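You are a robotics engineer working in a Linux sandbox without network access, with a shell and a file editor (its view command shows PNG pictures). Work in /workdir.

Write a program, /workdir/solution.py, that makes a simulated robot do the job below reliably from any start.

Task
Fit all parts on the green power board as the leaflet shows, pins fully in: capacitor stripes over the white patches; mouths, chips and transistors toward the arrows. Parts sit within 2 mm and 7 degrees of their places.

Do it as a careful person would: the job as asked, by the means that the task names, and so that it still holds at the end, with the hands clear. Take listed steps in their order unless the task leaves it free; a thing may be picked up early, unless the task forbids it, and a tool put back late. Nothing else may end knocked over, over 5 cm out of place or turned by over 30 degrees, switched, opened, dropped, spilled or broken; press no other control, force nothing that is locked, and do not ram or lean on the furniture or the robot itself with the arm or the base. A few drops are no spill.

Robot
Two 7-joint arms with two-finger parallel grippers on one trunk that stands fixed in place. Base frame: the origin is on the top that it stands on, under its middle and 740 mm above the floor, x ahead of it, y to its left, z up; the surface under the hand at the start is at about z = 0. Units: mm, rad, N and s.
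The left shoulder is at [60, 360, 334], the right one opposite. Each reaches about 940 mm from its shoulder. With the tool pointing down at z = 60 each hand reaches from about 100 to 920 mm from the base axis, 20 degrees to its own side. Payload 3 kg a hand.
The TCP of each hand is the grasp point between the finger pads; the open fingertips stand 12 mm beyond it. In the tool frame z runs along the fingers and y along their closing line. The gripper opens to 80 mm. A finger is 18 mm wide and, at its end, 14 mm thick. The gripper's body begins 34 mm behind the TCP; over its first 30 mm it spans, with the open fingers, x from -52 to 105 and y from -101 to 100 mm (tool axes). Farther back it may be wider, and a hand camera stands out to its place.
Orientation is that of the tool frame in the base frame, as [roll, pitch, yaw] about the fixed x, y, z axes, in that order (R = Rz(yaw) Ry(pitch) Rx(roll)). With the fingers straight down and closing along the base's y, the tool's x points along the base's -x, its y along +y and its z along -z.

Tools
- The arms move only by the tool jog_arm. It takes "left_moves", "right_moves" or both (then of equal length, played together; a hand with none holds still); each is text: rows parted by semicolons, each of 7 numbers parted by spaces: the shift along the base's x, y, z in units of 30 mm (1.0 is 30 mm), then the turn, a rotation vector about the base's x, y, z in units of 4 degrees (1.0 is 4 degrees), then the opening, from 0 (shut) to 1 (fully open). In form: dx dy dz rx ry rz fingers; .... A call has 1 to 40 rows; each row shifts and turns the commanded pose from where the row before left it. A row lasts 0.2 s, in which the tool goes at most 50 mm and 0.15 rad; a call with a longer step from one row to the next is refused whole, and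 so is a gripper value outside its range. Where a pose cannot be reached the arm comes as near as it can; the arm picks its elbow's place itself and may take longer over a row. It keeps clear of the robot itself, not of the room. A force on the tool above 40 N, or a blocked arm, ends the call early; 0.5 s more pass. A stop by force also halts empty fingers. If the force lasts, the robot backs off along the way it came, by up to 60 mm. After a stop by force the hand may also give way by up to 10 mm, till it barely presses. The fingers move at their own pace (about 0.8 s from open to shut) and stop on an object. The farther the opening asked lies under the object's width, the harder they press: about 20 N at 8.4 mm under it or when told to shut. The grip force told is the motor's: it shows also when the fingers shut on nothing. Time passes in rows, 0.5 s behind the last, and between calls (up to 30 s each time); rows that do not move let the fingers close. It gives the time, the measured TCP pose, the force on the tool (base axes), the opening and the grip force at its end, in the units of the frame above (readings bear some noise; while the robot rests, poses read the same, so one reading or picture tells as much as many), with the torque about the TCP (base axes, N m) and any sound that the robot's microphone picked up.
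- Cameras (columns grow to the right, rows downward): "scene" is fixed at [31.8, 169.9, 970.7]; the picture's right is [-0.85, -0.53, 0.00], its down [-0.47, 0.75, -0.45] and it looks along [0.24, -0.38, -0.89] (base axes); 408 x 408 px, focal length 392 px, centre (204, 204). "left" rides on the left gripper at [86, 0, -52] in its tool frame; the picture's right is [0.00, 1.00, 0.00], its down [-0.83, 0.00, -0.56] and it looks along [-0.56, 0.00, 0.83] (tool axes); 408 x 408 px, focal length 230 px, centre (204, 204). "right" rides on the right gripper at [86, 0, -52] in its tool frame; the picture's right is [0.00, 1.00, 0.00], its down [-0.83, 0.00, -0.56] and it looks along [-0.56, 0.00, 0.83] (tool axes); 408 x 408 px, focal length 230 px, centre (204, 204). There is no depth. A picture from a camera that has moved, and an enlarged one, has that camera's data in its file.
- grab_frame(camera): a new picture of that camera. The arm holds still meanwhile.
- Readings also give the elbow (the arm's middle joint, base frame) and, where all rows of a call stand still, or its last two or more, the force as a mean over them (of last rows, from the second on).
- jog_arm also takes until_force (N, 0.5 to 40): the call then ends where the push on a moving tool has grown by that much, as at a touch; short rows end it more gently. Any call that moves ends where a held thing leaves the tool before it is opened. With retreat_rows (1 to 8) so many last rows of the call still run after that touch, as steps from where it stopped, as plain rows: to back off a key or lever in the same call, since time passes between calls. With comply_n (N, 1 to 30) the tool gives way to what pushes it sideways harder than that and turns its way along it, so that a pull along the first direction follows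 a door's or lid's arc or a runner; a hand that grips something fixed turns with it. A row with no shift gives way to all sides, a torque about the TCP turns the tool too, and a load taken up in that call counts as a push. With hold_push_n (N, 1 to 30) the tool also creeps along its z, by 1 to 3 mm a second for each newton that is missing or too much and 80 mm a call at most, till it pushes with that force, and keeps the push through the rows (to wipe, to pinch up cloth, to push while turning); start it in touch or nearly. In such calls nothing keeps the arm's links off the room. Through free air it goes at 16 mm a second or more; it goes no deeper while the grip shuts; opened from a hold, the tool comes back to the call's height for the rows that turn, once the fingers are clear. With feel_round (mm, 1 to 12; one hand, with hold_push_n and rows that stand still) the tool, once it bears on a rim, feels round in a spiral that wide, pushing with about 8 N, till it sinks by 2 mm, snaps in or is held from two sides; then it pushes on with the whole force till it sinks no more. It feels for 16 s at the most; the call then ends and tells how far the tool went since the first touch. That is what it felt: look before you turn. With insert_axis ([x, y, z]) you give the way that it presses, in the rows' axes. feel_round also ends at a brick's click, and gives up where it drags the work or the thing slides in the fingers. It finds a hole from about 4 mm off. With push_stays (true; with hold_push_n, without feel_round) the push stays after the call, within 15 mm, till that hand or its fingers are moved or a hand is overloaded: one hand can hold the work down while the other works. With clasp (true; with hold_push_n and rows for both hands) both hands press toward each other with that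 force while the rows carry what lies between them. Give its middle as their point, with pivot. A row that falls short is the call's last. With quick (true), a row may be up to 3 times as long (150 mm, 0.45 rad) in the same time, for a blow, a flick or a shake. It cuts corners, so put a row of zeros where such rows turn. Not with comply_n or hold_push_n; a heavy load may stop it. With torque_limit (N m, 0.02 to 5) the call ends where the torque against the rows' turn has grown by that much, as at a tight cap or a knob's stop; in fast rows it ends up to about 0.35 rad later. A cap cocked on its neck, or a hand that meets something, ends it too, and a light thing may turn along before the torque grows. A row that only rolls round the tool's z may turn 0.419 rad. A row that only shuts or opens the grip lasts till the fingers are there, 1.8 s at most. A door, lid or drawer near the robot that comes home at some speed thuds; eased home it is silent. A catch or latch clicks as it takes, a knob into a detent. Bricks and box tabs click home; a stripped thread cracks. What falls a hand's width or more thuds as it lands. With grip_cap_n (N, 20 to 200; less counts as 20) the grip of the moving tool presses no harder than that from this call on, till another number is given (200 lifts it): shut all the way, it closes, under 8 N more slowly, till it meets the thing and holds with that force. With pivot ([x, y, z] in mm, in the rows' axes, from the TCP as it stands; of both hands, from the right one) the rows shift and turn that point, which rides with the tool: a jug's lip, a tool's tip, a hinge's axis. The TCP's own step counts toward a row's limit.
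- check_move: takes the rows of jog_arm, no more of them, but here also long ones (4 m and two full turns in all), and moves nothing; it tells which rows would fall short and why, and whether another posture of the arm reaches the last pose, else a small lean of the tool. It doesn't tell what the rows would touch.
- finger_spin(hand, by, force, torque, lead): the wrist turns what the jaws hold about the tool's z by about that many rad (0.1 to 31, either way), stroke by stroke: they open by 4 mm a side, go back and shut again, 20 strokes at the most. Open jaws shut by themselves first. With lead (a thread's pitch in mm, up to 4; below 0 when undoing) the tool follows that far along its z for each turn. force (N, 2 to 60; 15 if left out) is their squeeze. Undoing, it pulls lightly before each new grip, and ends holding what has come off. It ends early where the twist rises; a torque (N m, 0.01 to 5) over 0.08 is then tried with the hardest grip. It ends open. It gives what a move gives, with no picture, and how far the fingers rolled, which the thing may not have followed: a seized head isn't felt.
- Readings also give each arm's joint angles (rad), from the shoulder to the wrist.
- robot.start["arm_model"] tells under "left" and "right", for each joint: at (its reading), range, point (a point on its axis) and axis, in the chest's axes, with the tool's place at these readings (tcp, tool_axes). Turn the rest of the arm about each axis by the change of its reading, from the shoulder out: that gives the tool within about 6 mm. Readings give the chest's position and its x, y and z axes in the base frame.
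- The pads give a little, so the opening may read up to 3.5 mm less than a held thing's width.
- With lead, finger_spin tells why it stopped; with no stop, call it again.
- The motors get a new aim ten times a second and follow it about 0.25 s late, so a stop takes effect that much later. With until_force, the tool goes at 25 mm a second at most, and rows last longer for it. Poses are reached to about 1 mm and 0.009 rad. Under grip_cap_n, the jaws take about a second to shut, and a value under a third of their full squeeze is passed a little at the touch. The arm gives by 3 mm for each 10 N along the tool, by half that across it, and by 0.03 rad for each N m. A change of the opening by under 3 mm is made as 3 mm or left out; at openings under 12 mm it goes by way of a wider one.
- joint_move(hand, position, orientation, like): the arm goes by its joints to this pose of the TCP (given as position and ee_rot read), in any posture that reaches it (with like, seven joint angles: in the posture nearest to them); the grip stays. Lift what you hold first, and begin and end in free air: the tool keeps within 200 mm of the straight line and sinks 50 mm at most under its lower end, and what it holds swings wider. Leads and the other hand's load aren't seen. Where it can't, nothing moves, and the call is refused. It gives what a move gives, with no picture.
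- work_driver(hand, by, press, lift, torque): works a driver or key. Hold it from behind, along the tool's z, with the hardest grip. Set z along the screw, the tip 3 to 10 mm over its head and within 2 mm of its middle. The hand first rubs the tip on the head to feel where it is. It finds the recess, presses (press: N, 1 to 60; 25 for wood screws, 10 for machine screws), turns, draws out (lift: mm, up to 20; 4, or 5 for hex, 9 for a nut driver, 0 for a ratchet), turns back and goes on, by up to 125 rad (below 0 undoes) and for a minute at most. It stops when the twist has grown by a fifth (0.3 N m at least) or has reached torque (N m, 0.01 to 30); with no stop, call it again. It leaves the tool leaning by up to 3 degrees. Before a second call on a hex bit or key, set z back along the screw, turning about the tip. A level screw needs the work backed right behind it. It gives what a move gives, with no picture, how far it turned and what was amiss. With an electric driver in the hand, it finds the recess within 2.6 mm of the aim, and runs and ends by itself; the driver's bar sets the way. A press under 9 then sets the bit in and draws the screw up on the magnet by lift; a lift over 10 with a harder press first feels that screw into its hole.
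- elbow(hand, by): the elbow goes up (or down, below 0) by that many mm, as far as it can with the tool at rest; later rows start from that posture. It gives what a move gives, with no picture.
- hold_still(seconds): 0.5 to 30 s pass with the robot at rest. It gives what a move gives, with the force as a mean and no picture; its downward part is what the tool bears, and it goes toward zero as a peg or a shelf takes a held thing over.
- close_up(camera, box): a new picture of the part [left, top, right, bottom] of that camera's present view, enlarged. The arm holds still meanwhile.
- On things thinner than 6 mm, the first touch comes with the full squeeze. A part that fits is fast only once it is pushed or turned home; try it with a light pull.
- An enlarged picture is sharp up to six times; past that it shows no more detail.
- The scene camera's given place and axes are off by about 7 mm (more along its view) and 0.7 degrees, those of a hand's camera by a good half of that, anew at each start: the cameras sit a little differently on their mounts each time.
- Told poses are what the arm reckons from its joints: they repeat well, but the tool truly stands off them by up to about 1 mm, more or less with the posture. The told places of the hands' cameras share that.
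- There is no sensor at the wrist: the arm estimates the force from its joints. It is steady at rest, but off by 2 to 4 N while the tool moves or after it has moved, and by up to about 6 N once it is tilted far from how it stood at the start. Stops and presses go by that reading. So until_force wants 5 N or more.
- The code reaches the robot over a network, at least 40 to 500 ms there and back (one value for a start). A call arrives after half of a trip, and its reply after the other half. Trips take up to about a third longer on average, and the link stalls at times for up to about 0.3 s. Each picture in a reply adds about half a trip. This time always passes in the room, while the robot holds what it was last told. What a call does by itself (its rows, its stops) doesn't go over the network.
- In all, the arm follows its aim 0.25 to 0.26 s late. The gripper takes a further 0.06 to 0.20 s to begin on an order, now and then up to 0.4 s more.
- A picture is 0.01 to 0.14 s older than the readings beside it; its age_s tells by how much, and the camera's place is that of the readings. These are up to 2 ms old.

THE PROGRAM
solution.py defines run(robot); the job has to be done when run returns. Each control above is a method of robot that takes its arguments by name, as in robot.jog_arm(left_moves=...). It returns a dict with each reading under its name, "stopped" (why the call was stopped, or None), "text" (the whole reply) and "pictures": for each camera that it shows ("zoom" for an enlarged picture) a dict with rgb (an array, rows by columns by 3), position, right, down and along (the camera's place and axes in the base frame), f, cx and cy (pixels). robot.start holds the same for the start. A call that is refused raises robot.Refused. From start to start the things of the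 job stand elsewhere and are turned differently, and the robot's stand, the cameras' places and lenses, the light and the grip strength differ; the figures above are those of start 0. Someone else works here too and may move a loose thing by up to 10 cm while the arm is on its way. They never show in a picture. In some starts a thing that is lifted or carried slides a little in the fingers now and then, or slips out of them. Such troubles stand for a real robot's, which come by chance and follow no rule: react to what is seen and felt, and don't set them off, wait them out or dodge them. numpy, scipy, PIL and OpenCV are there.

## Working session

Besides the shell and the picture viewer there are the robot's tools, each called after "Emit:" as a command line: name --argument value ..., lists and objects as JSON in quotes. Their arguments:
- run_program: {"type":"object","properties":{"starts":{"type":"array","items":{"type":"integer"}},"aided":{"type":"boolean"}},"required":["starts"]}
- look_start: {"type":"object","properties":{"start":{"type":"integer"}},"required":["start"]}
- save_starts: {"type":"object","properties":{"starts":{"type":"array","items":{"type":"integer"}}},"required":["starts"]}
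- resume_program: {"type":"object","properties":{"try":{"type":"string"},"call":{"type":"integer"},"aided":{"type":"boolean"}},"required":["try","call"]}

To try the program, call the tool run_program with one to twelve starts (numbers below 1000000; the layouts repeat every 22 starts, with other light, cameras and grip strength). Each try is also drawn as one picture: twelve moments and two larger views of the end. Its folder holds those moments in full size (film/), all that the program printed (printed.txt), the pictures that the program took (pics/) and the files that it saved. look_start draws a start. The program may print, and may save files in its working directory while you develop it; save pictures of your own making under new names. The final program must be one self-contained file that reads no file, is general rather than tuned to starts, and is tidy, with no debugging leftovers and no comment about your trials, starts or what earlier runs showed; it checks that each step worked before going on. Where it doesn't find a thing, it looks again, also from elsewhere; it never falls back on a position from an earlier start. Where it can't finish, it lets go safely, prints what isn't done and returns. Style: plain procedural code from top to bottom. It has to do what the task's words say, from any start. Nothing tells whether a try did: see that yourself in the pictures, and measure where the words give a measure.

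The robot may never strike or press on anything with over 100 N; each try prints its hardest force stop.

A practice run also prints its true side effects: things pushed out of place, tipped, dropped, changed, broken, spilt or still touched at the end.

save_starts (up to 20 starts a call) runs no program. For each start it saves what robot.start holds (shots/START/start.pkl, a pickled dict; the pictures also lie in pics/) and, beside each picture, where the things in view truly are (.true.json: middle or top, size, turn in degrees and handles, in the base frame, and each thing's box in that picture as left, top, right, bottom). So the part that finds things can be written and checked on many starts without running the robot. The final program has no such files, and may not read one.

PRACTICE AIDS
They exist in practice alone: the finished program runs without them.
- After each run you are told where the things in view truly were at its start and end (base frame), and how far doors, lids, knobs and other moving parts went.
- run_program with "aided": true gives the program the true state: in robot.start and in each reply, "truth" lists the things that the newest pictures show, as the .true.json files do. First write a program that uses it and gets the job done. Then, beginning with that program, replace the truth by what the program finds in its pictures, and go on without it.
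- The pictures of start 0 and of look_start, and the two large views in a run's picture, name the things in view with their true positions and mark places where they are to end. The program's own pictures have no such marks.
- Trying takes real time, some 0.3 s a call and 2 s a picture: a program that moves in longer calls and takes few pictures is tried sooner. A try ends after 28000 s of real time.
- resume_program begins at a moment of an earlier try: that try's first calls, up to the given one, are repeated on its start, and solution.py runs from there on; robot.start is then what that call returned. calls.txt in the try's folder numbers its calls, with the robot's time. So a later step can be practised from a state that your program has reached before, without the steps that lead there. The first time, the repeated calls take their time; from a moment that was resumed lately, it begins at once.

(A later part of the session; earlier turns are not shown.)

```bash
cd /workdir; cat src/p8_act.py
```

```text
# ---------------------------------------------------------------- taking a part up

def set_fingers(hand, opening):
    S["opening"][hand] = min(opening, 80)
    command("jog_arm", **{hand + "_moves": row(np.zeros(6), S["opening"][hand])})


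def holds(hand, grip):
    """Whether the shut fingers stand about as wide as the part is."""
    if grip.get("rough"):
        return gap(hand) > 5
    return max(grip["width"] - 3.6, 0.7) < gap(hand) < max(grip["width"] + 3, 8)


def let_go(hand, spare):
    S["held"][hand] = None
    set_fingers(hand, max(gap(hand) + 2 + spare, 13))


def mark_covered(kind, pose):
    footprint = np.zeros(MAP_SIZE, np.float32)
    draw_part(footprint, kind, shift(0, 0, 5) @ pose)
    S["clutter"][(footprint > 0) & (S["furniture"] == 0)] = TALLEST
    map_heights()


def remember(kind, pose, first=True):
    """Notes a loose part, as the first or last of its kind to be looked at, and as a thing in the way."""
    rank = 0 if first else sum(not fit["rival"] and quality(fit) > 1 for fit in S["seen"])
    S["seen"].insert(rank, dict(kind=kind, pose=pose, score=500, colours=1, edges=1, rival=False))
    mark_covered(kind, pose)


def look_again(hand, fits, far):
    """The part's fit to a picture from far and a new one by the hand over it, or None if it is gone."""
    kind = fits[0]["kind"]
    views = [dict(far, slack=np.eye(3)), photograph(hand, middle_of(fits[0]), 36)]
    fit = best_twin(max((refine(kind, fit["pose"], views) for fit in fits), key=merit), views, 5)
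    grounded = set_down(kind, fit["pose"], views[1]["camera"][:3, 3])
    if abs(grounded[2, 3] - fit["pose"][2, 3]) < 5:
        fit = refine(kind, grounded, views, (2, 1.2, 0.7), fit["wobble"], (4, 4, 0.15, 0.3, 0.3, 0.3))
    near = judge(kind, fit["pose"], views[1:])
    return fit if near["edges"] + 0.25 * near["colours"] > 0.27 else None


def close_in(fits, view, seating, failed):
    """Brings a hand over a part and looks again from there; gives the grip, or None, and the part's pose."""
    kind, pose, ready, looks = fits[0]["kind"], fits[0]["pose"], None, 0
    for _ in range(9):
        grip = choose_grip(kind, pose, seating, failed, ready)
        if grip is None:
            break
        hand, T = grip["hand"], back(pose @ grip["pose"], STANDOFF)
        near = hand == ready and apart(tool(hand), T)[1] < 35 or looks > 2
        work_with(hand)
        if grip["opening"] < S["opening"][hand]:
            set_fingers(hand, grip["opening"])
        if not travel(hand, T, posture(hand, T, posture(hand, pose @ grip["pose"]))):
            failed.append((hand, pose @ grip["pose"]))
            continue
        if grip["opening"] > S["opening"][hand]:
            set_fingers(hand, grip["opening"])
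        if near:
            return grip, pose
        fits = [look_again(hand, fits, view)]
        if fits[0] is None:
            if setbacks(pose) > 1:
                failed.append((hand, pose @ grip["pose"]))
            break
        pose, ready, looks = fits[0]["pose"], hand, looks + 1
    return None, pose


def setbacks(pose):
    """Counts one more try that came to nothing at this pose, and gives their number."""
    S["setbacks"].append(pose)
    return sum(apart(pose, other)[0] < 8 for other in S["setbacks"])


def take_hold(grip, kind, pose):
    """Moves in from the standoff and shuts the fingers; tells whether they hold the part."""
    hand, T = grip["hand"], pose @ grip["pose"]
    follow(hand, [T], step=5, until_force=12)
    if apart(tool(hand), T)[0] < 2.5:
        set_fingers(hand, 0)
        if holds(hand, grip):
            S["held"][hand] = kind
            return True
        set_fingers(hand, grip["opening"])
    follow(hand, [back(T, STANDOFF)], step=15)
    return False


def pry(grip):
    """Draws a held part out of the foam by tilting the hand over a fingertip that stands on it."""
    hand, fulcrum = grip["hand"], grip["fulcrum"]
    T = S["aim"][hand]
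    limit = 0.07 * np.linalg.norm((fulcrum - T[:3, 3])[:2])  # the torque at which the fingertip bears 70 N
    for _ in range(4):
        left = np.arange(apart(T, tool(hand))[1], grip["degrees"], 0.8)
        if len(left) < 3 or follow(hand, [shift(0, 0, -4) @ tilted(T, fulcrum, d) for d in left], 1.5, torque_limit=limit):
            break


def foam_shift(before, after):
    """How far the foam round the hand goes along with it between two pictures: near 0 not at all, near 1 wholly."""
    ground = on_level(before, pixel_grid(before), FOAM_TOP)
    there = project(after, ground)
    clear = 1 - cv2.dilate(things_in(before) & things_in(after), disc(4))
    near = np.linalg.norm(ground - before["tool"][:3, 3], axis=2) < 80
    near &= (clear & sample(clear, there, cv2.BORDER_CONSTANT)) > 0
    first, second = (likeness(cv2.GaussianBlur(view["rgb"], (0, 0), 1.5), "foam") > 0.5 for view in (before, after))
    unlike_bench = (first != (sample(second.astype(np.uint8), there) > 0))[near].sum()
    return unlike_bench / (unlike_bench + (first != second)[near].sum() + 1)


def foam_follows(hand):
    """Lifts the held part a little and moves it aside; tells whether the foam goes along."""
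    T, views = shift(0, 0, 10) @ S["aim"][hand], []
    asides = [shift(*S["board"][:3, :3] @ [x, y, 3]) @ T for x, y in arc(17, start=45, step=90)]
    for P in (T, max(asides, key=lambda P: min(hand_room(P, gap(hand), 6), 5) - 9 * (effort(hand, [P]) is None))):
        follow(hand, [P], step=4)
        views.append(photograph(hand, P[:3, 3], 200))
    if foam_shift(*views) < 0.6:
        return False
    follow(hand, [T, shift(0, 0, -7) @ T], step=4)
    return True


def lift(grip, kind, pose):
    """Raises a part that the fingers have shut on; tells whether the hand has it, and nothing else with it."""
    hand = grip["hand"]
    if grip["use"] == "pry":
        pry(grip)
    if sticks_in_foam(kind, pose) and foam_follows(hand):
        let_go(hand, RELEASE)
    follow(hand, [shift(0, 0, 6) @ S["aim"][hand], lifted(S["aim"][hand])], step=12)
    S.pop("lost at", None)
    return bool(S["held"][hand])


def drag(grip, pose):
    """Presses a fingertip on a part and draws it out of a tight spot; gives where it should lie now."""
    hand, T = grip["hand"], pose @ grip["pose"]
    if follow(hand, [shift(0, 0, 6) @ T], step=8, until_force=9):
        follow(hand, [shift(0, 0, -4) @ T], step=1, until_force=6)
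        T = placed(T, [*T[:2, 3], tool(hand)[2, 3] - 1.5])
        follow(hand, [T, shift(*grip["way"]) @ T], step=4, until_force=25)
        pose = shift(*0.8 * (tool(hand) - T)[:2, 3], 0) @ pose
    follow(hand, [shift(0, 0, 6) @ S["aim"][hand], lifted(S["aim"][hand])], step=10)
    return pose


def shift_bin(index, goal):
    """Slides a bin by its inner wall till it stands this far to the outside of its place."""
    side, options = np.sign(BINS[index][0]), []
    wall, way = S["board"] @ bin_pose(index), S["board"][:3, 0] * side * (goal - S["bins aside"][index])
    for hand, heading, lean, y in itertools.product(HANDS, (90, 270), (0, -20, 20, 35), (-20, -60)):
        T = wall @ shift(-72 * side, y, 117) @ turn("z", heading) @ turn("y", lean) @ DOWN
        poses = [back(T, 70), T, shift(*way) @ T, back(shift(*way) @ T, 70)]
        work = effort(hand, poses) if all(headroom(carry(P, PALM_SKIN), 6) > 4 for P in poses) else None
        if work is not None:
            options.append((work + abs(lean) / 40 - y / 100, hand, T))
    for _, hand, T in sorted(options, key=lambda option: option[0])[:3]:
        work_with(hand)
        if not travel(hand, back(T, 70)):
            continue
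        set_fingers(hand, 44)
        if follow(hand, [T], step=5, until_force=10):
            set_fingers(hand, 0)
            if gap(hand) > 0.8:
                follow(hand, [shift(*way) @ T], step=5, until_force=15)
                S["bins aside"][index] += side * (tool(hand) - T)[:3, 3] @ S["board"][:3, 0]
            set_fingers(hand, 44)
        follow(hand, [back(S["aim"][hand], 70)], step=20)
        map_furniture(S["leaflet"], 5)
        if abs(S["bins aside"][index] - goal) < 15 or apart(wall, S["board"] @ bin_pose(index))[0] > 5:
            break


def fetch(fits, view, seating, failed):
    """Takes up a part and gives the grip; or else tries to make it easier to take up, and gives None."""
    kind = fits[0]["kind"]
    grip, pose = close_in(fits, view, seating, failed)
    if grip is None:
        remember(kind, pose, first=False)
        index = bin_in_the_way(pose[:3, 3])
        if seating and setbacks(pose) > 1:
            if index is None:
                make_room(carry(pose, MODELS[kind]["middle"]))
            else:
                shift_bin(index, 44 if S["bins aside"][index] < 20 else BINS[index][3])
            failed.clear()
        return None
    hand, T = grip["hand"], pose @ grip["pose"]
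    if grip["use"] == "drag":
        pose = drag(grip, pose)
    elif take_hold(grip, kind, pose) and lift(grip, kind, pose):
        return grip
    failed.append((hand, T))
    remember(kind, pose)
    return None


def move_away(candidate, failed):
    """Tries to bring a loose part into the open; tells whether it was carried there."""
    found = examine(candidate)
    grip = found and fetch(*found, [], failed)
    if grip:
        put_down(grip, candidate["kind"], [])
    return bool(grip)


def make_room(spot):
    """Moves the nearest other loose part away from a spot."""
    near = [fit for fit in S["seen"] if lies_near(fit, spot, 110) and not lies_near(fit, spot, 12) and not fit["rival"]]
    for candidate in sorted(near, key=lambda fit: np.linalg.norm(middle_of(fit) - spot))[:3]:
        if move_away(candidate, []):
            return


def clear_narrows():
    """Moves what lies between the board and an arm's foot; once the board is filled, no hand would get there."""
    def reach(fit):
        return min(np.linalg.norm((middle_of(fit) - S["arms"][hand]["point"][0])[:2]) for hand in HANDS)

    def in_narrows(fit):
        beside = np.abs(carry(inverse(S["board"]), middle_of(fit))[:2]) - [140, 75]
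        return not fit["rival"] and reach(fit) < 160 and np.linalg.norm(np.maximum(beside, 0)) < 90

    failed, tried = [], []
    for _ in range(10):
        parts = [fit for fit in S["seen"] if in_narrows(fit)]
        if parts:
            candidate = max(parts, key=lambda fit: reach(fit) - 40 * sum(lies_near(fit, spot, 15) for spot in tried))
            tried.append(middle_of(candidate))
            if not move_away(candidate, failed) and sum(lies_near(candidate, spot, 15) for spot in tried) > 1:
                make_room(tried[-1])


def put_down(grip, kind, seating):
    """Leaves the held part on free ground or, if there is no way to any, on what is under it."""
    hand, bumps = grip["hand"], 0
    work_with(hand)
    for attempt in range(5):
        T, pose = S["held"][hand] and rest_spot(hand, kind, grip, seating * (attempt < 2), attempt > 2) or (None, None)
        if T is not None and travel(hand, shift(0, 0, STANDOFF) @ T):
            if follow(hand, [shift(0, 0, 14) @ T], step=12, until_force=12):
                follow(hand, [shift(0, 0, 0.3) @ T], step=2, until_force=7)
            if tool(hand)[2, 3] < T[2, 3] + 7 or bumps:
                break
            bumps += 1
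            follow(hand, [shift(0, 0, STANDOFF) @ T], step=15)
        if T is not None:
            mark_covered(kind, pose)
    else:
        follow(hand, [placed(S["aim"][hand], [*S["aim"][hand][:2, 3], 15])], step=4, until_force=7)
    if S["held"][hand]:
        pose = tool(hand) @ inverse(grip["pose"])
        let_go(hand, SPARE)
        remember(kind, pose)
    follow(hand, [back(S["aim"][hand], STANDOFF)], step=15)


# ---------------------------------------------------------------- the part in the hand

def held_view(holder, camera, kind, grip):
    """A picture of the held part by either hand's camera, in the frame of the tool that holds it."""
    view = photograph(camera, carry(tool(holder) @ inverse(grip["pose"]), MODELS[kind]["middle"]), 33)
    T = inverse(tool(holder))
    return dict(view, camera=T @ view["camera"], blinds=[(T @ B, pack) for B, pack in view["blinds"]],
                slack=T[:3, :3] * (camera != holder), up=T[:3, 2])


def measure_held(kind, grip, views):
    """The grip as the pictures show it, or None if they don't show the part in the fingers."""
    guess, trust = inverse(grip["pose"]), (3, 1, 3, 0.1, 0.3, 0.3)
    fit = refine(kind, guess, views, trust=trust)
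    if fit["edges"] < 0.45:
        slips = [shift(x, 0, z + 6) @ turn("y", degrees) @ shift(0, 0, -6) @ guess
                 for x, z in ((0, 0), (5, 0), (-5, 0), (0, 5), (0, -5)) for degrees in (0, -20, 20, -40, 40)]
        slips = sorted((refine(kind, T, views, (3, 2), trust=trust) for T in slips), key=lambda f: -f["score"])
        fit = max(fit, refine(kind, slips[0]["pose"], views, trust=trust), key=lambda f: f["score"])
    fit = best_twin(fit, views, 10, (0,), trust=trust)
    return dict(grip, pose=inverse(fit["pose"])) if convincing(fit) else None


def meet(holder, grip, other_pose):
    """Brings the held part to where the other hand can get to this pose on it, and that hand near."""
    other = OTHER[holder]
    station = meeting({holder: grip["pose"], other: other_pose}) if S["held"][holder] else None
    if station is None:
        return False
    if apart(S["aim"][holder], station @ grip["pose"])[1] > 20 or apart(S["aim"][holder], station @ grip["pose"])[0] > 30:
        work_with(holder)
    return travel(holder, station @ grip["pose"]) and S["held"][holder] and travel(other, back(station @ other_pose, APPROACH))


def hand_over(grip, kind, seating):
    """Passes the part to the other hand. Gives the grip of whichever hand had it last."""
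    giver, taker = grip["hand"], OTHER[grip["hand"]]
    taking = best_taking(grip, seating)
    for _ in range(3):
        if taking is None or not meet(giver, grip, taking["pose"]):
            break
        S["opening"][taker] = taking["width"] + SPARE
        follow(taker, [back(S["aim"][taker], STANDOFF - APPROACH)], step=20)
        measured = measure_held(kind, grip, [held_view(giver, camera, kind, grip) for camera in HANDS])
        if measured:
            grip, pose = measured, tool(giver) @ inverse(measured["pose"])
            taking = best_taking(grip, seating, inverse(pose) @ tool(taker))
            if taking and apart(tool(taker), pose @ taking["pose"])[1] < 30:
                S["opening"][taker] = taking["width"] + SPARE
                follow(taker, [back(pose @ taking["pose"], 25)], step=12)
                if take_hold(dict(taking, opening=taking["width"] + SPARE), kind, pose):
                    let_go(giver, SPARE - 2)
                    follow(giver, [back(S["aim"][giver], 30), back(S["aim"][giver], APPROACH)], step=20)
                    return taking
                seating = [other for other in seating if np.dot(apart(other["pose"], taking["pose"]), (1, 0.2)) > 4]
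                taking = best_taking(grip, seating, taking["pose"])
        follow(taker, [back(S["aim"][taker], APPROACH - STANDOFF)], step=20)
        if not measured:
            break
    return grip


def inspect(grip, kind):
    """Shows the held part to the other hand's camera from two sides; gives the true grip, or None."""
    holder, viewer = grip["hand"], OTHER[grip["hand"]]
    foot = inverse(grip["pose"])[2, 3]
    poses = [shift(0, 0, foot + 12) @ turn("x", 180) @ turn("z", side) @ turn("y", -100) @ DOWN @ shift(0, 0, -45)
             for side in range(0, 360, 15)]
    near = inverse(tool(holder)) @ tool(viewer)
    for V in [min(poses, key=lambda V: apart(V, near)[1])] * int(np.linalg.norm(near[:3, 3]) < 200) + poses[6::12] + poses[::12]:
        if meet(holder, grip, grip["pose"] @ V):
            break
    else:
        return None
    S["opening"][viewer] = 60
    follow(viewer, [back(S["aim"][viewer], -APPROACH)], step=30)
    views = [held_view(holder, camera, kind, grip) for camera in (holder, viewer)]
    roll = np.clip(max(np.degrees(joints(holder)[6] - S["arms"][holder]["range"][6] + [-0.3, 0.3]), key=abs), -150, 150)
    follow(holder, [S["aim"][holder] @ turn("z", roll * k) for k in (0.5, 1)])
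    views.append(held_view(holder, viewer, kind, grip))
    follow(viewer, [back(S["aim"][viewer], APPROACH)], step=30)
    measured = S["held"][holder] and measure_held(kind, grip, views)
    return dict(measured, seen=own_fit(kind, inverse(measured["pose"]), views[0]), gap=gap(holder)) if measured else None


def own_fit(kind, guess, view):
    """The part's pose in the hand as that hand's camera alone has it."""
    return refine(kind, guess, [view], (2, 1.2, 0.7), trust=(0.5, 0.5, 0.5, 0.02, 0.02, 0.02))


# ---------------------------------------------------------------- setting a part into its place

PECK_RADII = [(0.9, 1.7), (0.9, 1.7), (0.9, 2.5, 3.2)]  # how far round the holes are sought, attempt by attempt


def sight_place(hand, number, grip):
    """The place's pose as this arm reckons it here, from the rings round its holes."""
    board = S["board of"][hand]
    place = board @ place_pose(number)
    hover = shift(0, 0, HOVER) @ place @ grip["pose"]
    aside = (place[:3, 3] - (hover @ S["mount"][hand])[:3, 3]) * [1, 1, 0]
    expected = carry(board, holes(missing()))
    expected = expected[np.linalg.norm(expected - place[:3, 3], axis=1) < 45]
    for share in (0.9, 0.6, 0.3, 0):
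        T = shift(*aside * share + [0, 0, 12]) @ hover
        row = project(dict(S["lens"][hand], camera=T @ S["mount"][hand]), place[:3, 3])[1]
        if (row > 35 and hand_is_clear(hand, T, 6) or share == 0) and effort(hand, [T]) is not None and travel(hand, T):
            rings = find_rings(photograph(hand, place[:3, 3], 42), place[:3, 3], 50)
            i, j = pair_up(expected, rings, 3.5, 0.7)
            if len(i):
                return shift(*(rings[j] - expected[i]).mean(0)) @ place
    return place


def settle(hand, T):
    """Moves to a pose and takes out what the joints' play leaves over."""
    follow(hand, [T], step=12)
    for _ in range(2):
        error = (T[:3, 3] - tool(hand)[:3, 3]) * [1, 1, 0]
        if np.linalg.norm(error) > 0.25:
            follow(hand, [shift(*0.8 * error) @ S["aim"][hand]])


def peck(hand, seat, radii):
    """Lowers the part till it touches, at spot after spot, until its pins go in; tells whether they did."""
    offsets = [(0, 0)] + [spot for radius in radii for spot in arc(radius, step=round(54 / radius), end=350)]
    for x, y in offsets:
        T = shift(x, y, 0) @ seat
        follow(hand, [placed(T, [*S["aim"][hand][:2, 3], T[2, 3] + PIN_LENGTH + 2])])
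        settle(hand, shift(0, 0, PIN_LENGTH + 2) @ T)
        for force in (6, 9):
            follow(hand, [placed(T, [*S["aim"][hand][:2, 3], T[2, 3] - 2.5])], step=1, until_force=force)
            height = tool(hand)[2, 3] - seat[2, 3]
            if height < 1 or PIN_LENGTH - 1.5 < height < PIN_LENGTH + 1.2:
                break
        if height < 2 or not S["held"][hand]:
            return height < 2
    return False


def has_slipped(grip, kind, distance, degrees):
    """Whether the fingers' gap or the hand's own camera shows the part otherwise than when it was measured."""
    hand = grip["hand"]
    if not S["held"][hand] or abs(gap(hand) - grip["gap"]) > 1:
        return True
    if grip["steady"]:
        return False
    now = own_fit(kind, grip["seen"]["pose"], held_view(hand, hand, kind, grip))
    moved, turned = apart(grip["seen"]["pose"], now["pose"])
    return moved > distance or turned > degrees or now["edges"] < 0.4 * grip["seen"]["edges"]


def set_in(grip, kind, number, radii):
    """Takes the held part to its place and lowers it in; tells whether it went in."""
    hand = grip["hand"]
    work_with(hand)
    seat = sight_place(hand, number, grip) @ grip["pose"]
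    if not S["held"][hand] or not travel(hand, shift(0, 0, HOVER) @ seat) or has_slipped(grip, kind, 1.2, 3.5):
        return False
    done = follow(hand, [shift(0, 0, 14) @ seat], step=8, until_force=12) and peck(hand, seat, radii)
    done = done and not has_slipped(grip, kind, 2.5, 8)
    if done:
        let_go(hand, RELEASE - 1)
    follow(hand, [shift(0, 0, HOVER + 6 + seat[2, 3] - S["aim"][hand][2, 3]) @ S["aim"][hand]], step=12)
    return done


def seatable(grip, number):
    """The measured grip, or the same on the part turned round where that is as good, if it can seat the part."""
    for degrees in (0, 180) if PLACES[number][0] in EITHER_WAY else (0,):
        flip = turn("z", degrees)
        turned = dict(grip, pose=flip @ grip["pose"], seen=dict(grip["seen"], pose=grip["seen"]["pose"] @ flip))
        if seat_effort(grip["hand"], number, turned, 0) is not None:
            return turned
    return None


def deliver(grip, number, seating):
    """Sets a held part into its place and gives the hand that did it; or else puts the part down and gives None."""
    kind = PLACES[number][0]
    if grip["use"] == "hand over":
        grip = hand_over(grip, kind, seating)
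    for attempt, radii in enumerate(PECK_RADII if grip["use"] == "seat" else ()):
        measured = S["held"][grip["hand"]] and inspect(grip, kind)
        if not measured:
            break
        measured["steady"] = attempt > 0 and np.less(apart(measured["pose"], grip["pose"]), (0.8, 2.5)).all()
        grip = seatable(measured, number)
        if grip is None:
            grip = measured
            break
        if set_in(grip, kind, number, radii):
            return grip["hand"]
    if S["held"][grip["hand"]]:
        put_down(grip, kind, seating)
    return None


# ---------------------------------------------------------------- the job

TIME_LIMIT = 4500  # s; after this no new attempt is begun


def sits(number, view):
    """Whether a picture shows the part fully down in its place and the right way round."""
    kind, board = PLACES[number][0], S["board of"][view["hand"]]
    place = board @ place_pose(number)
    others = [(board @ place_pose(n), MODELS[PLACES[n][0]]["pack"]) for n in S["fitted"] if n != number]
    view = dict(view, blinds=view["blinds"] + [(T, pack) for T, pack in others if apart(T, place)[0] < 75])
    fit = refine(kind, place, [view], trust=(0.15, 0.15, 3, 0.03, 0.03, 0.03))
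    turned = judge(kind, fit["pose"] @ turn("z", 180), [view])
    moved, tilted = apart(fit["pose"], place)
    return convincing(fit) and moved < 2 and tilted < 6 and turned["score"] < fit["score"] + 10


def confirm(number, hand=None):
    """Whether a part sits in its place, as the hand over it or a camera from one of several sides shows."""
    middle = carry(S["board"] @ place_pose(number), MODELS[PLACES[number][0]]["middle"])
    if hand and sits(number, photograph(hand, middle, 36)):
        return True
    for stand in ((150, 65), (170, 90), (190, 50)):
        view = look(middle, 36, [stand] + FROM_NEAR)
        if view and sits(number, view):
            return True
    return False


def strike_off(number):
    """Counts a part that doesn't sit in its place as a loose one again."""
    place = S["board"] @ place_pose(number)
    S["fitted"].remove(number)
    S["lost at"] = [place[:3, 3]] * 2
    remember(PLACES[number][0], place)


def fit_part(number):
    """Finds a part for this place and fits it, starting over where a step goes wrong."""
    kind, failed, seating = PLACES[number][0], [], seating_grips(number)
    for _ in range(14 if seating else 0):
        found = S["reading"]["t"] < TIME_LIMIT and locate(kind)
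        if not found:
            break
        grip = fetch(*found, seating, failed)
        hand = grip and deliver(grip, number, seating)
        if hand:
            S["fitted"].append(number)
            map_heights()
            if confirm(number, hand):
                return True
            strike_off(number)
    return False


def prepare():
    """Finds the board, learns the cameras' mounts and looks over the bench."""
    for hand in HANDS:
        park(hand)
    if not find_board():
        return False
    S["board of"] = {hand: S["board"] for hand in HANDS}
    map_furniture(shift(0, 250, 0), 100)
    for hand in HANDS[::-1]:
        calibrate(hand)
    S["board"] = S["board of"]["right"]
    views = list(filter(None, (look(carry(S["board"], [x, y, 0]), 190, FROM_ABOVE) for x, y in SURVEY)))
    S["leaflet"] = find_leaflet(views)
    map_furniture(S["leaflet"], 5)
    for view in views:
        take_stock(view, list(SHAPES))
    return True


def check_board():
    """Looks over all fitted parts once more, and strikes off those that no longer sit."""
    unsure = list(S["fitted"])
    for x, elevation in itertools.product((-80, 0, 80), (90, 60)):
        view = look(carry(S["board"], [x, 0, BOARD_TOP + 12]), 85, [(220, elevation)] + FROM_NEAR)
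        unsure = [n for n in unsure if not (view and abs(PLACES[n][1] - x) < 45 and sits(n, view))]
    for number in unsure:
        if not confirm(number):
            strike_off(number)


def missing():
    return [number for number in range(len(PLACES)) if number not in S["fitted"]]


def clear_hands():
    """Lowers what a hand still holds till it touches, lets go, and folds both arms."""
    for hand in HANDS:
        if S["held"][hand]:
            follow(hand, [placed(tool(hand), [*tool(hand)[:2, 3], 15])], step=4, until_force=7)
            let_go(hand, SPARE)
            follow(hand, [back(S["aim"][hand], STANDOFF)], step=15)
        park(hand)


def safely(step, *arguments):
    """Does a step; if it breaks off, says so and frees the hands."""
    try:
        return step(*arguments)
    except (S["robot"].Refused, ArithmeticError, LookupError, RuntimeError, TypeError, ValueError, cv2.error) as error:
        print("A step broke off: %r" % error)
        clear_hands()
        return None


def run(robot):
    S.update({"robot": robot, "reading": robot.start, "fitted": [], "seen": [], "setbacks": [], "bins aside": [0, 0]})
    S.update(held={hand: None for hand in HANDS}, aim={hand: tool(hand) for hand in HANDS},
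             opening={hand: gap(hand) for hand in HANDS}, working="right")
    read_arm_model()
    read_mounts()
    if safely(prepare) or safely(prepare):
        safely(clear_narrows)
        for _ in range(3):
            for number in missing():
                safely(fit_part, number)
            safely(check_board)
            if not missing() or S["reading"]["t"] > TIME_LIMIT:
                break
    else:
        print("The board was not found.")
    for index in np.flatnonzero(S["bins aside"]):
        safely(shift_bin, index, 0)
    clear_hands()
    for number in missing():
        print("Not fitted: part %d of the leaflet, a %s." % (number + 1, PLACES[number][0]))
```

```bash
cd /workdir; cat src/p7_plan.py; cat dev/hard.py; cat dev/l.py
```

```text
# ---------------------------------------------------------------- choosing grips
# A grip is a dict: the tool's pose in the part's frame, the part's width there, and a cost.

STANDOFF = 45  # from here the hand looks at a part before it closes in
APPROACH = 110  # from here it comes straight at the other hand
HOVER = 44  # a part's height over its place, clear of all that is fitted
SPARE = 9  # how much wider than a part the fingers are while it changes hands
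RELEASE = 5  # how much they open over the board


def pad_contact(kind, pose):
    """The grip with this tool pose, centred on the part, or None if the pads would not hold there."""
    skin = MODELS[kind]["skin"]
    x, y, z = carry(inverse(pose), skin[:, :3]).T
    passed = (np.abs(x) < 9.8) & (z < 12.5)
    if passed.sum() < 20:
        return None
    low, high = y[passed].min(), y[passed].max()
    facing, pad = skin[:, 3:6] @ pose[:3, 1], (np.abs(x) < 9) & (z < 12) & (z > -8)
    flat = np.c_[skin[:, :3] @ np.cross(pose[:3, 1], [0, 0, 1]), skin[:, 2]]
    patches = [flat[pad & (y > high - 1.4) & (facing > 0.9)], flat[pad & (y < low + 1.4) & (facing < -0.9)]]
    if min(map(len, patches)) < 8:
        return None
    first, last = np.maximum(*(p.min(0) for p in patches)) - 0.5, np.minimum(*(p.max(0) for p in patches)) + 0.5
    across, upward = last - first
    if across < 4 or upward < 5 or kind in ROUND and min(-first[0], last[0]) < 3:
        return None
    cost = max(7 - across, 0) / 4 + max(16 - across, 0) / 40 + max(13 - upward, 0) / 10
    return dict(pose=pose @ shift(0, (low + high) / 2, 0), width=high - low, cost=cost)


def grip_poses(kind, slants, levels):
    """Tool poses that come at the part's axis at these slants from its top, and at these levels."""
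    for closing, slant, level in itertools.product(range(0, 360, 15 if kind in ROUND else 90), slants, levels):
        yield turn("z", closing) @ shift(0, 0, level) @ turn("y", slant) @ DOWN @ shift(0, 0, -6), slant


def seat_effort(hand, number, grip, margin=1):
    """What it costs to set a part into its place with this grip, or None if that can't be done."""
    seat = S["board"] @ place_pose(number) @ grip["pose"]
    if seat[2, 2] > -0.78 or hand_room(seat, grip["width"] + RELEASE - 1 + margin, margin) < 0.2 + margin:
        return None
    work = effort(hand, [seat, shift(0, 0, HOVER) @ seat])
    return None if work is None else work + 0.5 * (hand_room(seat, grip["width"] + RELEASE, 3) < 2.5)


def seating_grips(number):
    """The grips from the top with which either hand can set a part into its place, the best first."""
    kind, found = PLACES[number][0], []
    for pose, slant in grip_poses(kind, (0, -12, 12, -24, 24), np.arange(9, 2 * MODELS[kind]["middle"][2], 2.5)):
        grip = pad_contact(kind, pose)
        for hand in HANDS if grip else ():
            work = seat_effort(hand, number, grip)
            if work is not None:
                found.append(dict(grip, hand=hand, use="seat", cost=grip["cost"] + work + abs(slant) / 25))
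    return sorted(found, key=lambda grip: grip["cost"])


def lifted(T):
    """Where a part is taken from this pose: mostly up, and somewhat back along the fingers."""
    return shift(0, 0, 25) @ back(T, 25)


def pick_cost(hand, pose, grip):
    """The grip with its opening and its cost for taking up a part that lies at this pose, or None."""
    T = pose @ grip["pose"]
    lean = angle(T[:3, 2], [0, 0, -1])
    for spare, margin, extra in ((10, 3, 0), (7, 3, 0.2), (6, 1, 0.6), (4, 1, 1.2)) if lean < 52 else ():
        if all(hand_room(back(T, d), grip["width"] + spare, margin) > 0.9 for d in (0, 12, 25, STANDOFF)):
            work = effort(hand, [T, back(T, STANDOFF), lifted(T)])
            if work is None:
                return None
            return dict(grip, hand=hand, opening=grip["width"] + spare, cost=grip["cost"] + work + extra + (lean / 35) ** 2)
    return None


def picking_grips(kind, pose):
    """All grips with which either hand can take up a part as it lies, the best first."""
    height, found = 2 * MODELS[kind]["middle"][2], []
    slants = [sign * slant for slant in (15, 30, 45, 60, 75, 90, 100, 110, 120, 135, 160) for sign in (1, -1)] + [0, 180]
    for grip_pose, slant in grip_poses(kind, slants, (-2.5, 0, height / 2, height - 8, height)):
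        T = pose @ grip_pose
        if T[2, 2] > -0.62:
            continue
        width = (pad_contact(kind, grip_pose) or {"width": None})["width"]
        for margin in (3, 1) if width else ():
            short = 1.2 - min(headroom(carry(T, finger_skin(width + spare)), margin) for spare in (0, 5, 10 if margin == 3 else 6))
            grip = short < 9 and pad_contact(kind, back(grip_pose, max(short, 0) / -T[2, 2]))
            options = [pick_cost(hand, pose, grip) for hand in HANDS] if grip else []
            if any(options):
                found += filter(None, options)
                break
    return sorted(found, key=lambda grip: grip["cost"])


def rough_grips(kind, pose):
    """Grips from any side, which hold a part just well enough to move it out of a tight spot; the best first."""
    model, found = MODELS[kind], []
    points, middle = carry(pose, np.vstack([model["skin"][::2, :3], model["pins"], model["tips"]])), carry(pose, model["middle"])
    for heading, lean, roll, aside in itertools.product(range(0, 360, 10), (0, -15, -27, 15, 30, 42, 50), (0, -12, 12), (0, -7, 7, -13, 13)):
        T = placed(turn("z", heading) @ turn("y", lean) @ turn("x", roll) @ DOWN, middle) @ shift(aside, 0, -7)
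        along = np.abs(T[:3, 1] @ pose[:3, :3])
        askew = np.degrees(np.arccos(min(1, np.hypot(*along[:2]) if kind in ROUND else along[:2].max())))
        x, y, z = carry(inverse(T), points).T
        passed = (np.abs(x) < 10) & (z < 13)
        if passed.sum() < 10 or along[2] > 0.7 or foot_room(T) < -15:  # pins that point at a pad would stick in it
            continue
        low, high = y[passed].min(), y[passed].max()
        T = T @ shift(0, (low + high) / 2, 0)
        short = max(0, 1.2 - min(headroom(carry(T, finger_skin(high - low + spare)), 1) for spare in (0, 6))) / -T[2, 2]
        pad = (np.abs(x) < 9) & (z + short < 10.5)
        if short < 12 and (pad & (y < low + 1.5)).any() and (pad & (y > high - 1.5)).any():
            cost = 2 + (askew / 22) ** 2 + short / 4 + (aside / 9) ** 2
            found.append(dict(pose=inverse(pose) @ back(T, short), width=high - low, cost=cost, rough=True, use="move"))
    for grip in sorted(found, key=lambda grip: grip["cost"]):
        yield from filter(None, [pick_cost(hand, pose, grip) for hand in HANDS])


def sticks_in_foam(kind, pose):
    tips = carry(pose, MODELS[kind]["tips"])
    low = tips[tips[:, 2] < FOAM_TOP + 1.5]
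    return pose[2, 2] > 0.6 and S["foam"][map_cells(low[:, None] + 3 * BALL)].any()


def tilted(T, fulcrum, degrees):
    """The tool's pose tilted sideways over a spot under one of its fingers."""
    side = unit((fulcrum - T[:3, 3]) @ T[:3, 1] * T[:3, 1])
    return twist(np.cross([0, 0, 1], side) * np.radians(degrees), fulcrum) @ shift(*-fulcrum) @ T


def prying_grips(kind, pose):
    """Grips with one fingertip on the foam, over which the hand can tilt and so draw the pins out."""
    points, found = carry(pose, MODELS[kind]["skin"][:, :3]), []
    ahead = np.degrees(np.arctan2(pose[1, 0], pose[0, 0]))
    for heading, slant, side in itertools.product(range(0, 360, 15 if kind in ROUND else 90), (0, -15, 15, 28), (1, -1)):
        T = placed(turn("z", ahead + heading) @ turn("y", slant) @ DOWN, carry(pose, [0, 0, 10])) @ shift(0, 0, 2)
        T = back(T, (FOAM_TOP + 1.5 - carry(T, finger_skin(0))[:, 2].min()) / -T[2, 2])
        across = carry(inverse(T), points)[:, 1]
        T, width = T @ shift(0, (across.min() + across.max()) / 2, 0), np.ptp(across)
        fulcrum = carry(T, [-9 * np.sign(round(T[2, 0], 1)), side * (width / 2 + 11), 12])
        if not S["foam"][map_cells(fulcrum + 3 * BALL)].all():
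            continue
        for hand in HANDS:
            grip = pick_cost(hand, pose, dict(pose=inverse(pose) @ T, width=width, cost=width / 20))
            for degrees in range(30, 14, -3) if grip else ():
                end = tilted(T, fulcrum, degrees)
                if headroom(carry(end, PALM_SKIN), 3) > 5 and effort(hand, [T, end]) is not None:
                    found.append(dict(grip, use="pry", rough=True, fulcrum=fulcrum, degrees=degrees, cost=grip["cost"] - degrees / 8))
                    break
    return found


def box_distance(points, boxes):
    return np.maximum(boxes[:, 0::2] - points[:, None], points[:, None] - boxes[:, 1::2]).max(2).min()


def hands_fit(giving, taking):
    """Whether two hands can hold one part with these grips, and come and go without touching."""
    for palms in (False, True):
        for still, moving in ((giving, taking), (taking, giving)):
            points = np.vstack([finger_skin(still["width"])] + [PALM_SKIN] * palms)
            boxes = np.vstack([finger_boxes(moving["width"], moving["width"] + SPARE)] + [PALM] * palms) - [0, 0, 0, 0, 40, 0]
            if box_distance(carry(inverse(moving["pose"]) @ still["pose"], points), boxes) < 2:
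                return False
    return True


def finger_clash(giving, taking):
    """A quick test that sorts out most pairs of grips: whether the fingertips are in each other's way."""
    tips = [(x, y * (giving["width"] / 2 + 7), z) for x in (-9, 9) for y in (-1, 1) for z in (0, 6, 12)]
    boxes = finger_boxes(taking["width"], taking["width"] + SPARE)
    return box_distance(carry(inverse(taking["pose"]) @ giving["pose"], tips), boxes) < 2


def best_taking(giving, seating, near=None):
    """The best of the seating grips with which the other hand can take a part over, if possible near a given one."""
    for taking in seating if near is None else sorted(seating, key=lambda grip: grip["cost"] + apart(grip["pose"], near)[1] / 40):
        if taking["hand"] != giving["hand"] and not finger_clash(giving, taking) and hands_fit(giving, taking):
            return taking
    return None


def has_failed(hand, T, failed):
    return any(hand == other and apart(T, at)[0] < 25 and apart(T, at)[1] < 20 for other, at in failed)


def untried(grips, pose, failed, ready):
    """The grips unlike those that have failed, the best first; those that a ready hand has little way to cost less."""
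    found = []
    for grip in filter(None, grips):
        T = pose @ grip["pose"]
        if not has_failed(grip["hand"], T, failed):
            detour = 0 if ready is None else min(apart(T, tool(ready))[1] / 50, 0.8) if grip["hand"] == ready else 1
            found.append(dict(grip, cost=grip["cost"] + detour))
    return sorted(found, key=lambda grip: grip["cost"])


def choose_grip(kind, pose, seating, failed, ready=None):
    """The best grip for a loose part. Its "use" is "seat", "hand over", "move", "pry" or "drag"."""
    options = untried(prying_grips(kind, pose), pose, failed, ready) if sticks_in_foam(kind, pose) else []
    if options:
        return options[0]
    options = untried([pick_cost(grip["hand"], pose, grip) for grip in seating], pose, failed, ready)
    picking = untried(picking_grips(kind, pose), pose, failed, ready)
    options += [dict(grip, use="move", cost=grip["cost"] + 4) for grip in picking[:1]]
    for grip in [grip for grip in picking if grip["pose"][2, 2] > -0.3 and grip["pose"][2, 0] < 0][:40]:
        if not seating or grip["cost"] + 0.5 + seating[0]["cost"] > min(option["cost"] for option in options):
            break
        taking = best_taking(grip, seating)
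        if taking:
            options.append(dict(grip, use="hand over", cost=grip["cost"] + taking["cost"] + 0.5))
    if not options:
        rough = (grip for grip in rough_grips(kind, pose) if not has_failed(grip["hand"], pose @ grip["pose"], failed))
        options = untried(itertools.islice(rough, 12), pose, failed, ready)
    return min(options, key=lambda grip: grip["cost"]) if options else choose_drag(kind, pose, failed)


def ways_out(kind, pose):
    """The shifts along the bench that bring a part more into the open, the best first."""
    points, middle = carry(pose, MODELS[kind]["skin"][::3, :3]), carry(pose, MODELS[kind]["middle"])
    H, ground = S["heights"][0], max(points[:, 2].min(), 0) + 3
    tall, low = (cv2.distanceTransform((H < z).astype(np.uint8), cv2.DIST_L2, 5) for z in (60, ground))
    openness, ways = np.minimum(tall / 100, 1) + np.minimum(low / 90, 0.5), []
    for heading, length in itertools.product(range(0, 360, 15), (25, 40, 60, 85, 115)):
        way = carry(turn("z", heading), [length, 0, 0])
        swept = map_cells(points + np.linspace(12 / length * way, way, length // 8)[:, None])
        gain = openness[map_cells(middle + way)] - openness[map_cells(middle)]
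        rolling = (kind in ROUND) * np.linalg.norm(np.cross(way, pose[:3, 2])) * (abs(pose[2, 2]) < 0.5)
        if gain > 0.02 and rolling < 45 and np.maximum(S["furniture"][swept], FOAM_TOP * S["foam"][swept]).max() < ground:
            ways.append((length / 500 - gain + rolling / 150 + 0.4 * (H[swept].max() > ground), way))
    return [way for _, way in sorted(ways, key=lambda item: item[0])]


def pressing_hands():
    """The hand in many attitudes, with a fingertip (or both, shut) standing on the origin: pose, opening and cost."""
    for lean, roll, finger, heading in itertools.product((0, -15, -27, 20, 35, 44, 52), (0, -10, 10, -20, 20), (0, 1, -1), range(0, 360, 15)):
        if roll * finger >= 0:
            T, skin = turn("z", heading) @ turn("y", lean) @ turn("x", roll) @ DOWN, finger_skin(80 * abs(finger))
            tip = carry(T, skin[skin[:, 1] * finger <= 0])
            lowest = tip[tip[:, 2] < tip[:, 2].min() + 0.3].mean(0)
            yield shift(*-lowest) @ T, 80 * abs(finger), abs(lean) / 50 + abs(roll) / 12 + abs(finger) / 2


def drags(kind, pose, failed):
    """For each way out of a tight spot, if there is one: how a fingertip can stand on the part to draw it along."""
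    points = carry(pose, MODELS[kind]["skin"][:, :3])
    top = points[points[:, 2] > points[:, 2].max() - (0.6 if kind in ROUND else 2.5)]
    rim = [top[np.argmax(top[:, :2] @ outward)] for outward in arc(1, start=10, step=45)]
    poses, openings, costs = map(np.array, zip(*pressing_hands()))
    skins = np.array([carry(T, np.vstack([finger_skin(opening)[::7], PALM_SKIN[::9]])) for T, opening in zip(poses, openings)])
    balls = np.array([carry(T, HAND_BALLS[:, :3]) for T in poses])
    hands = sorted(HANDS, key=lambda hand: np.linalg.norm(S["arms"][hand]["point"][0] - pose[:3, 3]))
    starts = []
    for spot in [top.mean(0)] + [top.mean(0) + share * (point - top.mean(0)) for point in rim for share in (0.4, 0.8)]:
        spot[2] = points[:, 2].max() - 1
        clear = np.flatnonzero((ball_room(balls + spot) > ARM_MARGIN) & (headroom(skins + spot, 1) > 2))
        starts += [(costs[i] + np.linalg.norm((spot - top.mean(0))[:2]) / 6, i, spot) for i in clear]
    starts = sorted(starts, key=lambda start: start[0])
    numbers, spots = np.array([i for _, i, _ in starts], int), np.reshape([spot for _, _, spot in starts], (-1, 1, 3))

    def options(way):
        clear = np.arange(len(starts))
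        for k in (1, 0.5):
            clear = clear[ball_room(balls[numbers[clear]] + spots[clear] + k * way) > ARM_MARGIN]
            clear = clear[headroom(skins[numbers[clear]] + spots[clear] + k * way, 1) > 2]
        for n, hand in itertools.product(clear[::len(clear) // 150 + 1][:50], hands):
            cost, i, spot = starts[n]
            T = shift(*spot) @ poses[i]
            path = [T, back(T, STANDOFF)] + [shift(*k * way) @ T for k in (0.2, 0.4, 0.7, 1)] + [lifted(shift(*way) @ T)]
            if not has_failed(hand, T, failed) and min(hand_room(P, openings[i], 1) for P in path) > 2:
                work = effort(hand, path)
                if work is not None:
                    yield dict(pose=inverse(pose) @ T, hand=hand, use="drag", way=way, width=0, opening=openings[i], cost=cost + work)

    return filter(None, (next(options(way), None) for way in ways_out(kind, pose)[:60]))


def choose_drag(kind, pose, failed):
    """Of the first drags, that after which the part is easiest to take; if all else has been tried, any of them."""
    options = []
    for option in itertools.islice(drags(kind, pose, failed), 10):
        there = shift(*option["way"]) @ pose
        grip = next(itertools.chain(picking_grips(kind, there), rough_grips(kind, there)), None)
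        if grip or sum(apart(pose, other)[0] < 8 for other in S["setbacks"]) > 2:
            options.append(dict(option, cost=option["cost"] / 2 + (grip["cost"] if grip else 99)))
    return min(options, key=lambda option: option["cost"], default=None)


def bin_in_the_way(spot):
    """The number of a bin that hems in this spot against the leaflet and can still make way, or None."""
    x, y, _ = carry(inverse(S["board"]), spot)
    index = int(x > 0)
    movable = S["bins aside"][index] < BINS[index][3] - 15
    return index if movable and y > 195 and 60 < abs(bin_pose(index)[0, 3]) - abs(x) < 250 else None


def free_spots():
    """Spots of the bare mat with room round them, those within easy reach of both arms first."""
    spots = np.array([(x, y, 0.0) for x in range(180, 600, 20) for y in range(-420, 421, 20)])
    spots = spots[S["heights"][20][map_cells(spots[:, None] + np.array([(x, y, 0) for x, y in arc(14, step=45)]))].max(1) < 1]
    tall = cv2.distanceTransform((S["heights"][0] < 60).astype(np.uint8), cv2.DIST_L2, 5)[map_cells(spots)]
    costs, chosen = np.hypot(spots[:, 0] - 400, spots[:, 1]) + 4 * np.maximum(130 - tall, 0) + 2 * np.maximum(280 - spots[:, 0], 0), []
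    for spot in spots[np.argsort(costs)]:
        if all(np.linalg.norm(spot - other) > 50 for other in chosen):
            chosen.append(spot)
    return chosen[:10]


def rest_spot(hand, kind, grip, seating, anyhow):
    """A pose of the tool at which it can leave the held part on free ground, to be taken up better from there."""
    model, pose = MODELS[kind], tool(hand) @ inverse(grip["pose"])
    up, options = -grip["pose"][:3, 2], []
    sides = [unit(up * [1, 1, 0])] if kind in ROUND else [sign * axis for axis in np.eye(3)[:2] for sign in (1, -1)]
    sides = [side for side in (np.eye(3)[2], -np.eye(3)[2], *sides) if side @ up > 0.7 and not anyhow] or [up]
    rests_at = [twist(unit(np.cross(pose[:3, :3] @ side, [0, 0, 1])) * np.radians(angle(pose[2, :3], side))) @ pose for side in sides]
    for spot in free_spots():
        for rest, heading in itertools.product(rests_at, range(0, 360, 45)):
            there = placed(turn("z", heading) @ rest, spot) @ shift(*-model["middle"])
            there = shift(0, 0, -carry(there, model["corners"])[:, 2].min()) @ there
            T = there @ grip["pose"]
            short = max(0, 1.5 - hand_room(T, grip["width"] + SPARE, 3))
            T = shift(0, 0, short) @ T
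            work = effort(hand, [T, back(T, STANDOFF), shift(0, 0, STANDOFF) @ T]) if short < 10 else None
            if work is not None:
                options.append((work + short / 3 + len(options) / 16, T, there))
        if len(options) > 16:
            break
    options.sort(key=lambda option: option[0])
    for _, T, there in options[:10] if seating else ():
        if (choose_grip(kind, there, seating, []) or {}).get("use") in ("seat", "hand over"):
            return T, there
    return options[0][1:] if options else None


def meeting(poses):
    """A pose of a part at which each hand can take its pose relative to it (given by hand), or None."""
    a, b = poses["left"][:3, 2], poses["right"][:3, 2]
    across = unit(b - a)
    up = unit(np.cross(np.cross(across, -a - b + 0.01 * poses["left"][:3, 0]), across))
    level = np.eye(4)
    level[:3, :3] = np.cross(across, up), across, up
    spots = carry(S["board"], [(x, y, 150) for x in (-280, -230, -330, -400, 280, 230, 330) for y in (35, 90)])
    best = (np.inf, None)
    for spot in sorted(spots, key=lambda p: np.hypot(p[0] - 400, p[1])):
        for heading, pitch, roll in itertools.product((0, -25, 25), (0, -25), (0, -20, 20)):
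            part = placed(turn("z", heading) @ turn("y", pitch) @ turn("x", roll) @ level, spot)
            ways = {hand: [part @ poses[hand], back(part @ poses[hand], APPROACH)] for hand in HANDS}
            cost = (abs(heading) + abs(pitch) + abs(roll)) / 150
            if cost > best[0] or not all(hand_is_clear(hand, T, 20) for hand in HANDS for T in ways[hand]):
                continue
            works = [effort(hand, ways[hand]) for hand in HANDS]
            if None not in works and cost + max(works) < best[0]:
                left, right = (posture(hand, ways[hand][0]) for hand in HANDS)
                if arm_room("left", posture("left", ways["left"][1], left), right) > 25:
                    best = (cost + max(works), part)
        if best[0] < 0.5:
            break
    return best[1]
HARD=[(0, [320.0, -337.0], 0, [('control card', [121.0, -458.0, 4.0])]), (2, [320.0, -136.0], 0, [('film capacitor', [142.0, -245.0, 6.0])]), (4, [320.0, -137.0], 0, [('small capacitor', [480.0, -561.0, 8.0])]), (8, [321.0, -237.0], 0, [('drum inductor', [594.0, -515.0, 9.0])]), (9, [320.0, 63.0], 0, [('small capacitor', [511.0, 498.0, 8.0])]), (10, [320.0, -237.0], 0, [('film capacitor', [155.0, -228.0, 5.0]), ('control card', [82.0, -499.0, 4.0])]), (12, [320.0, -38.0], 0, [('drum inductor', [81.0, -233.0, 8.0]), ('small capacitor', [497.0, 333.0, 8.0])]), (14, [321.0, -237.0], 0, [('control card', [120.0, -457.0, 4.0]), ('large capacitor', [518.0, -585.0, 12.0])]), (17, [319.0, 63.0], 0, [('fuse holder', [456.0, -87.0, 6.0]), ('large capacitor', [374.0, 218.0, 12.0]), ('film capacitor', [557.0, 343.0, 5.0])]), (19, [270.0, -187.0], 0, [('orange terminal', [81.0, -460.0, 7.0]), ('fuse holder', [481.0, -228.0, 6.0])]), (1, [320.0, -37.0], 0, [('small capacitor', [566.0, 256.0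, 8.0])]), (18, [320.0, -38.0], 0, [('orange terminal', [280.0, -204.0, 7.0])])]


TRUST_TRUTH=False; CAP=22*60
def run(robot):
    S.update({"robot": robot, "reading": robot.start, "fitted": [], "seen": [], "setbacks": [], "bins aside": [0, 0]})
    S.update(held={hand: None for hand in HANDS}, aim={hand: tool(hand) for hand in HANDS}, opening={hand: gap(hand) for hand in HANDS}, working="right")
    read_arm_model(); read_mounts()
    try:
        prepare()
        def score(h):
            return np.hypot(*(S['board'][:2,3]-h[1]))+sum(min([np.linalg.norm(middle_of(f)-p) for f in S['seen'] if f['kind']==k]+[60]) for k,p in h[3])/len(h[3])
        h=min(HARD,key=score); log('LAYOUT',h[0],score(h))
        clear_narrows()
        for j,(k,p) in enumerate(h[3]):
            n=next(n for n in missing() if PLACES[n][0]==k)
            S['seen']=[f for f in S['seen'] if f['kind']!=k or lies_near(f,np.array(p),25) or dict.__setitem__(f,'hide',1) or True]
            mine=[f for f in S['seen'] if f['kind']==k and lies_near(f,np.array(p),25)]
            S['seen']=mine+[f for f in S['seen'] if not any(f is m for m in mine)]
            if j==0: safely(fit_part,n); continue
            log('=====',n,k); failed=[]
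            for _ in range(5):
                c=next((f for f in S['seen'] if f['kind']==k),None)
                if not c or move_away(c,failed): break
            log('RESULT',n,_)
        for index in np.flatnonzero(S["bins aside"]): safely(shift_bin, index, 0)
        clear_hands()
    except Cap: log('CAP'); print('cap')
    except Exception: log(_tb.format_exc()); print(_tb.format_exc()[-500:])
    checkpoint(); log('END',S['fitted'],dict(_CNT)); print('fitted',S['fitted'],'cpu',round(_t.process_time()))
_remember=remember
def remember(kind,pose,first=True): _remember(kind,pose,True)
import sys,re,glob
# l.py run:part[:from:count] ...
for a in sys.argv[1:]:
    run,part,*r=a.split(':'); lo=int(r[0]) if r else 0; cnt=int(r[1]) if len(r)>1 else 30
    L=open(glob.glob('/workdir/runs/%s/log.txt'%(run if '_' in run else sorted(glob.glob('/workdir/runs/*_start'+run))[-1].split('/')[-1]))[0]).read().split('\n'); on=False; out=[]
    for l in L:
        if '===== ' in l: on=l.split('===== ')[1].split()[0]==part
        if not on or re.search(r'--- locate|own_fit|seating_grips|  meet |follow . True|SOUND|scan|LOST|has_slipped -> False|sight_place ->|foam_shift|inspect -> \{',l): continue
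        if 'follow' in l and 'foam' not in l and ('joint 7' in l or l.rstrip().endswith(']')): continue
        l=re.sub(r'^\s*(\d+)\s+\d+',r'\1',l); l=re.sub(r' +',' ',l)
        l=re.sub(r'examine <[^>]*> -> \[\[4 ','EX ',l); l=re.sub(r'\] pic\d+\]','',l); l=re.sub(r'(p\d+)-\d+',r'\1',l); l=re.sub(r'<[a-z ]+ (?=[-\d])','<',l)
        for x,y in (('choose_grip ->','G'),('look_again ->','LA'),('take_hold ->','TH'),('measure_held','MH'),('put_down -> None','PD'),('the commanded pose is now the measured one',''),('-> ',''),('stopped',''),('the held thing left the tool','LOST'),('False','F'),('True','T'),('hand over','HO'),('examine','EX'),('-0.0','0'),('0.0','0'),('pic','')): l=l.replace(x,y)
        l=re.sub(r'(\{\S+ \S+ \S+ c[\d.]+) [-\d.]+ [-\d.]+ ([-\d]+)\.?\d*',r'\1 z\2',l)
        l=l.strip()[:120]
        if out and re.sub(r'^\d+','',out[-1])==re.sub(r'^\d+','',l): continue
        out.append(l)
    print('##',a,len(out)); print(' | '.join(out[lo:lo+cnt]))
```

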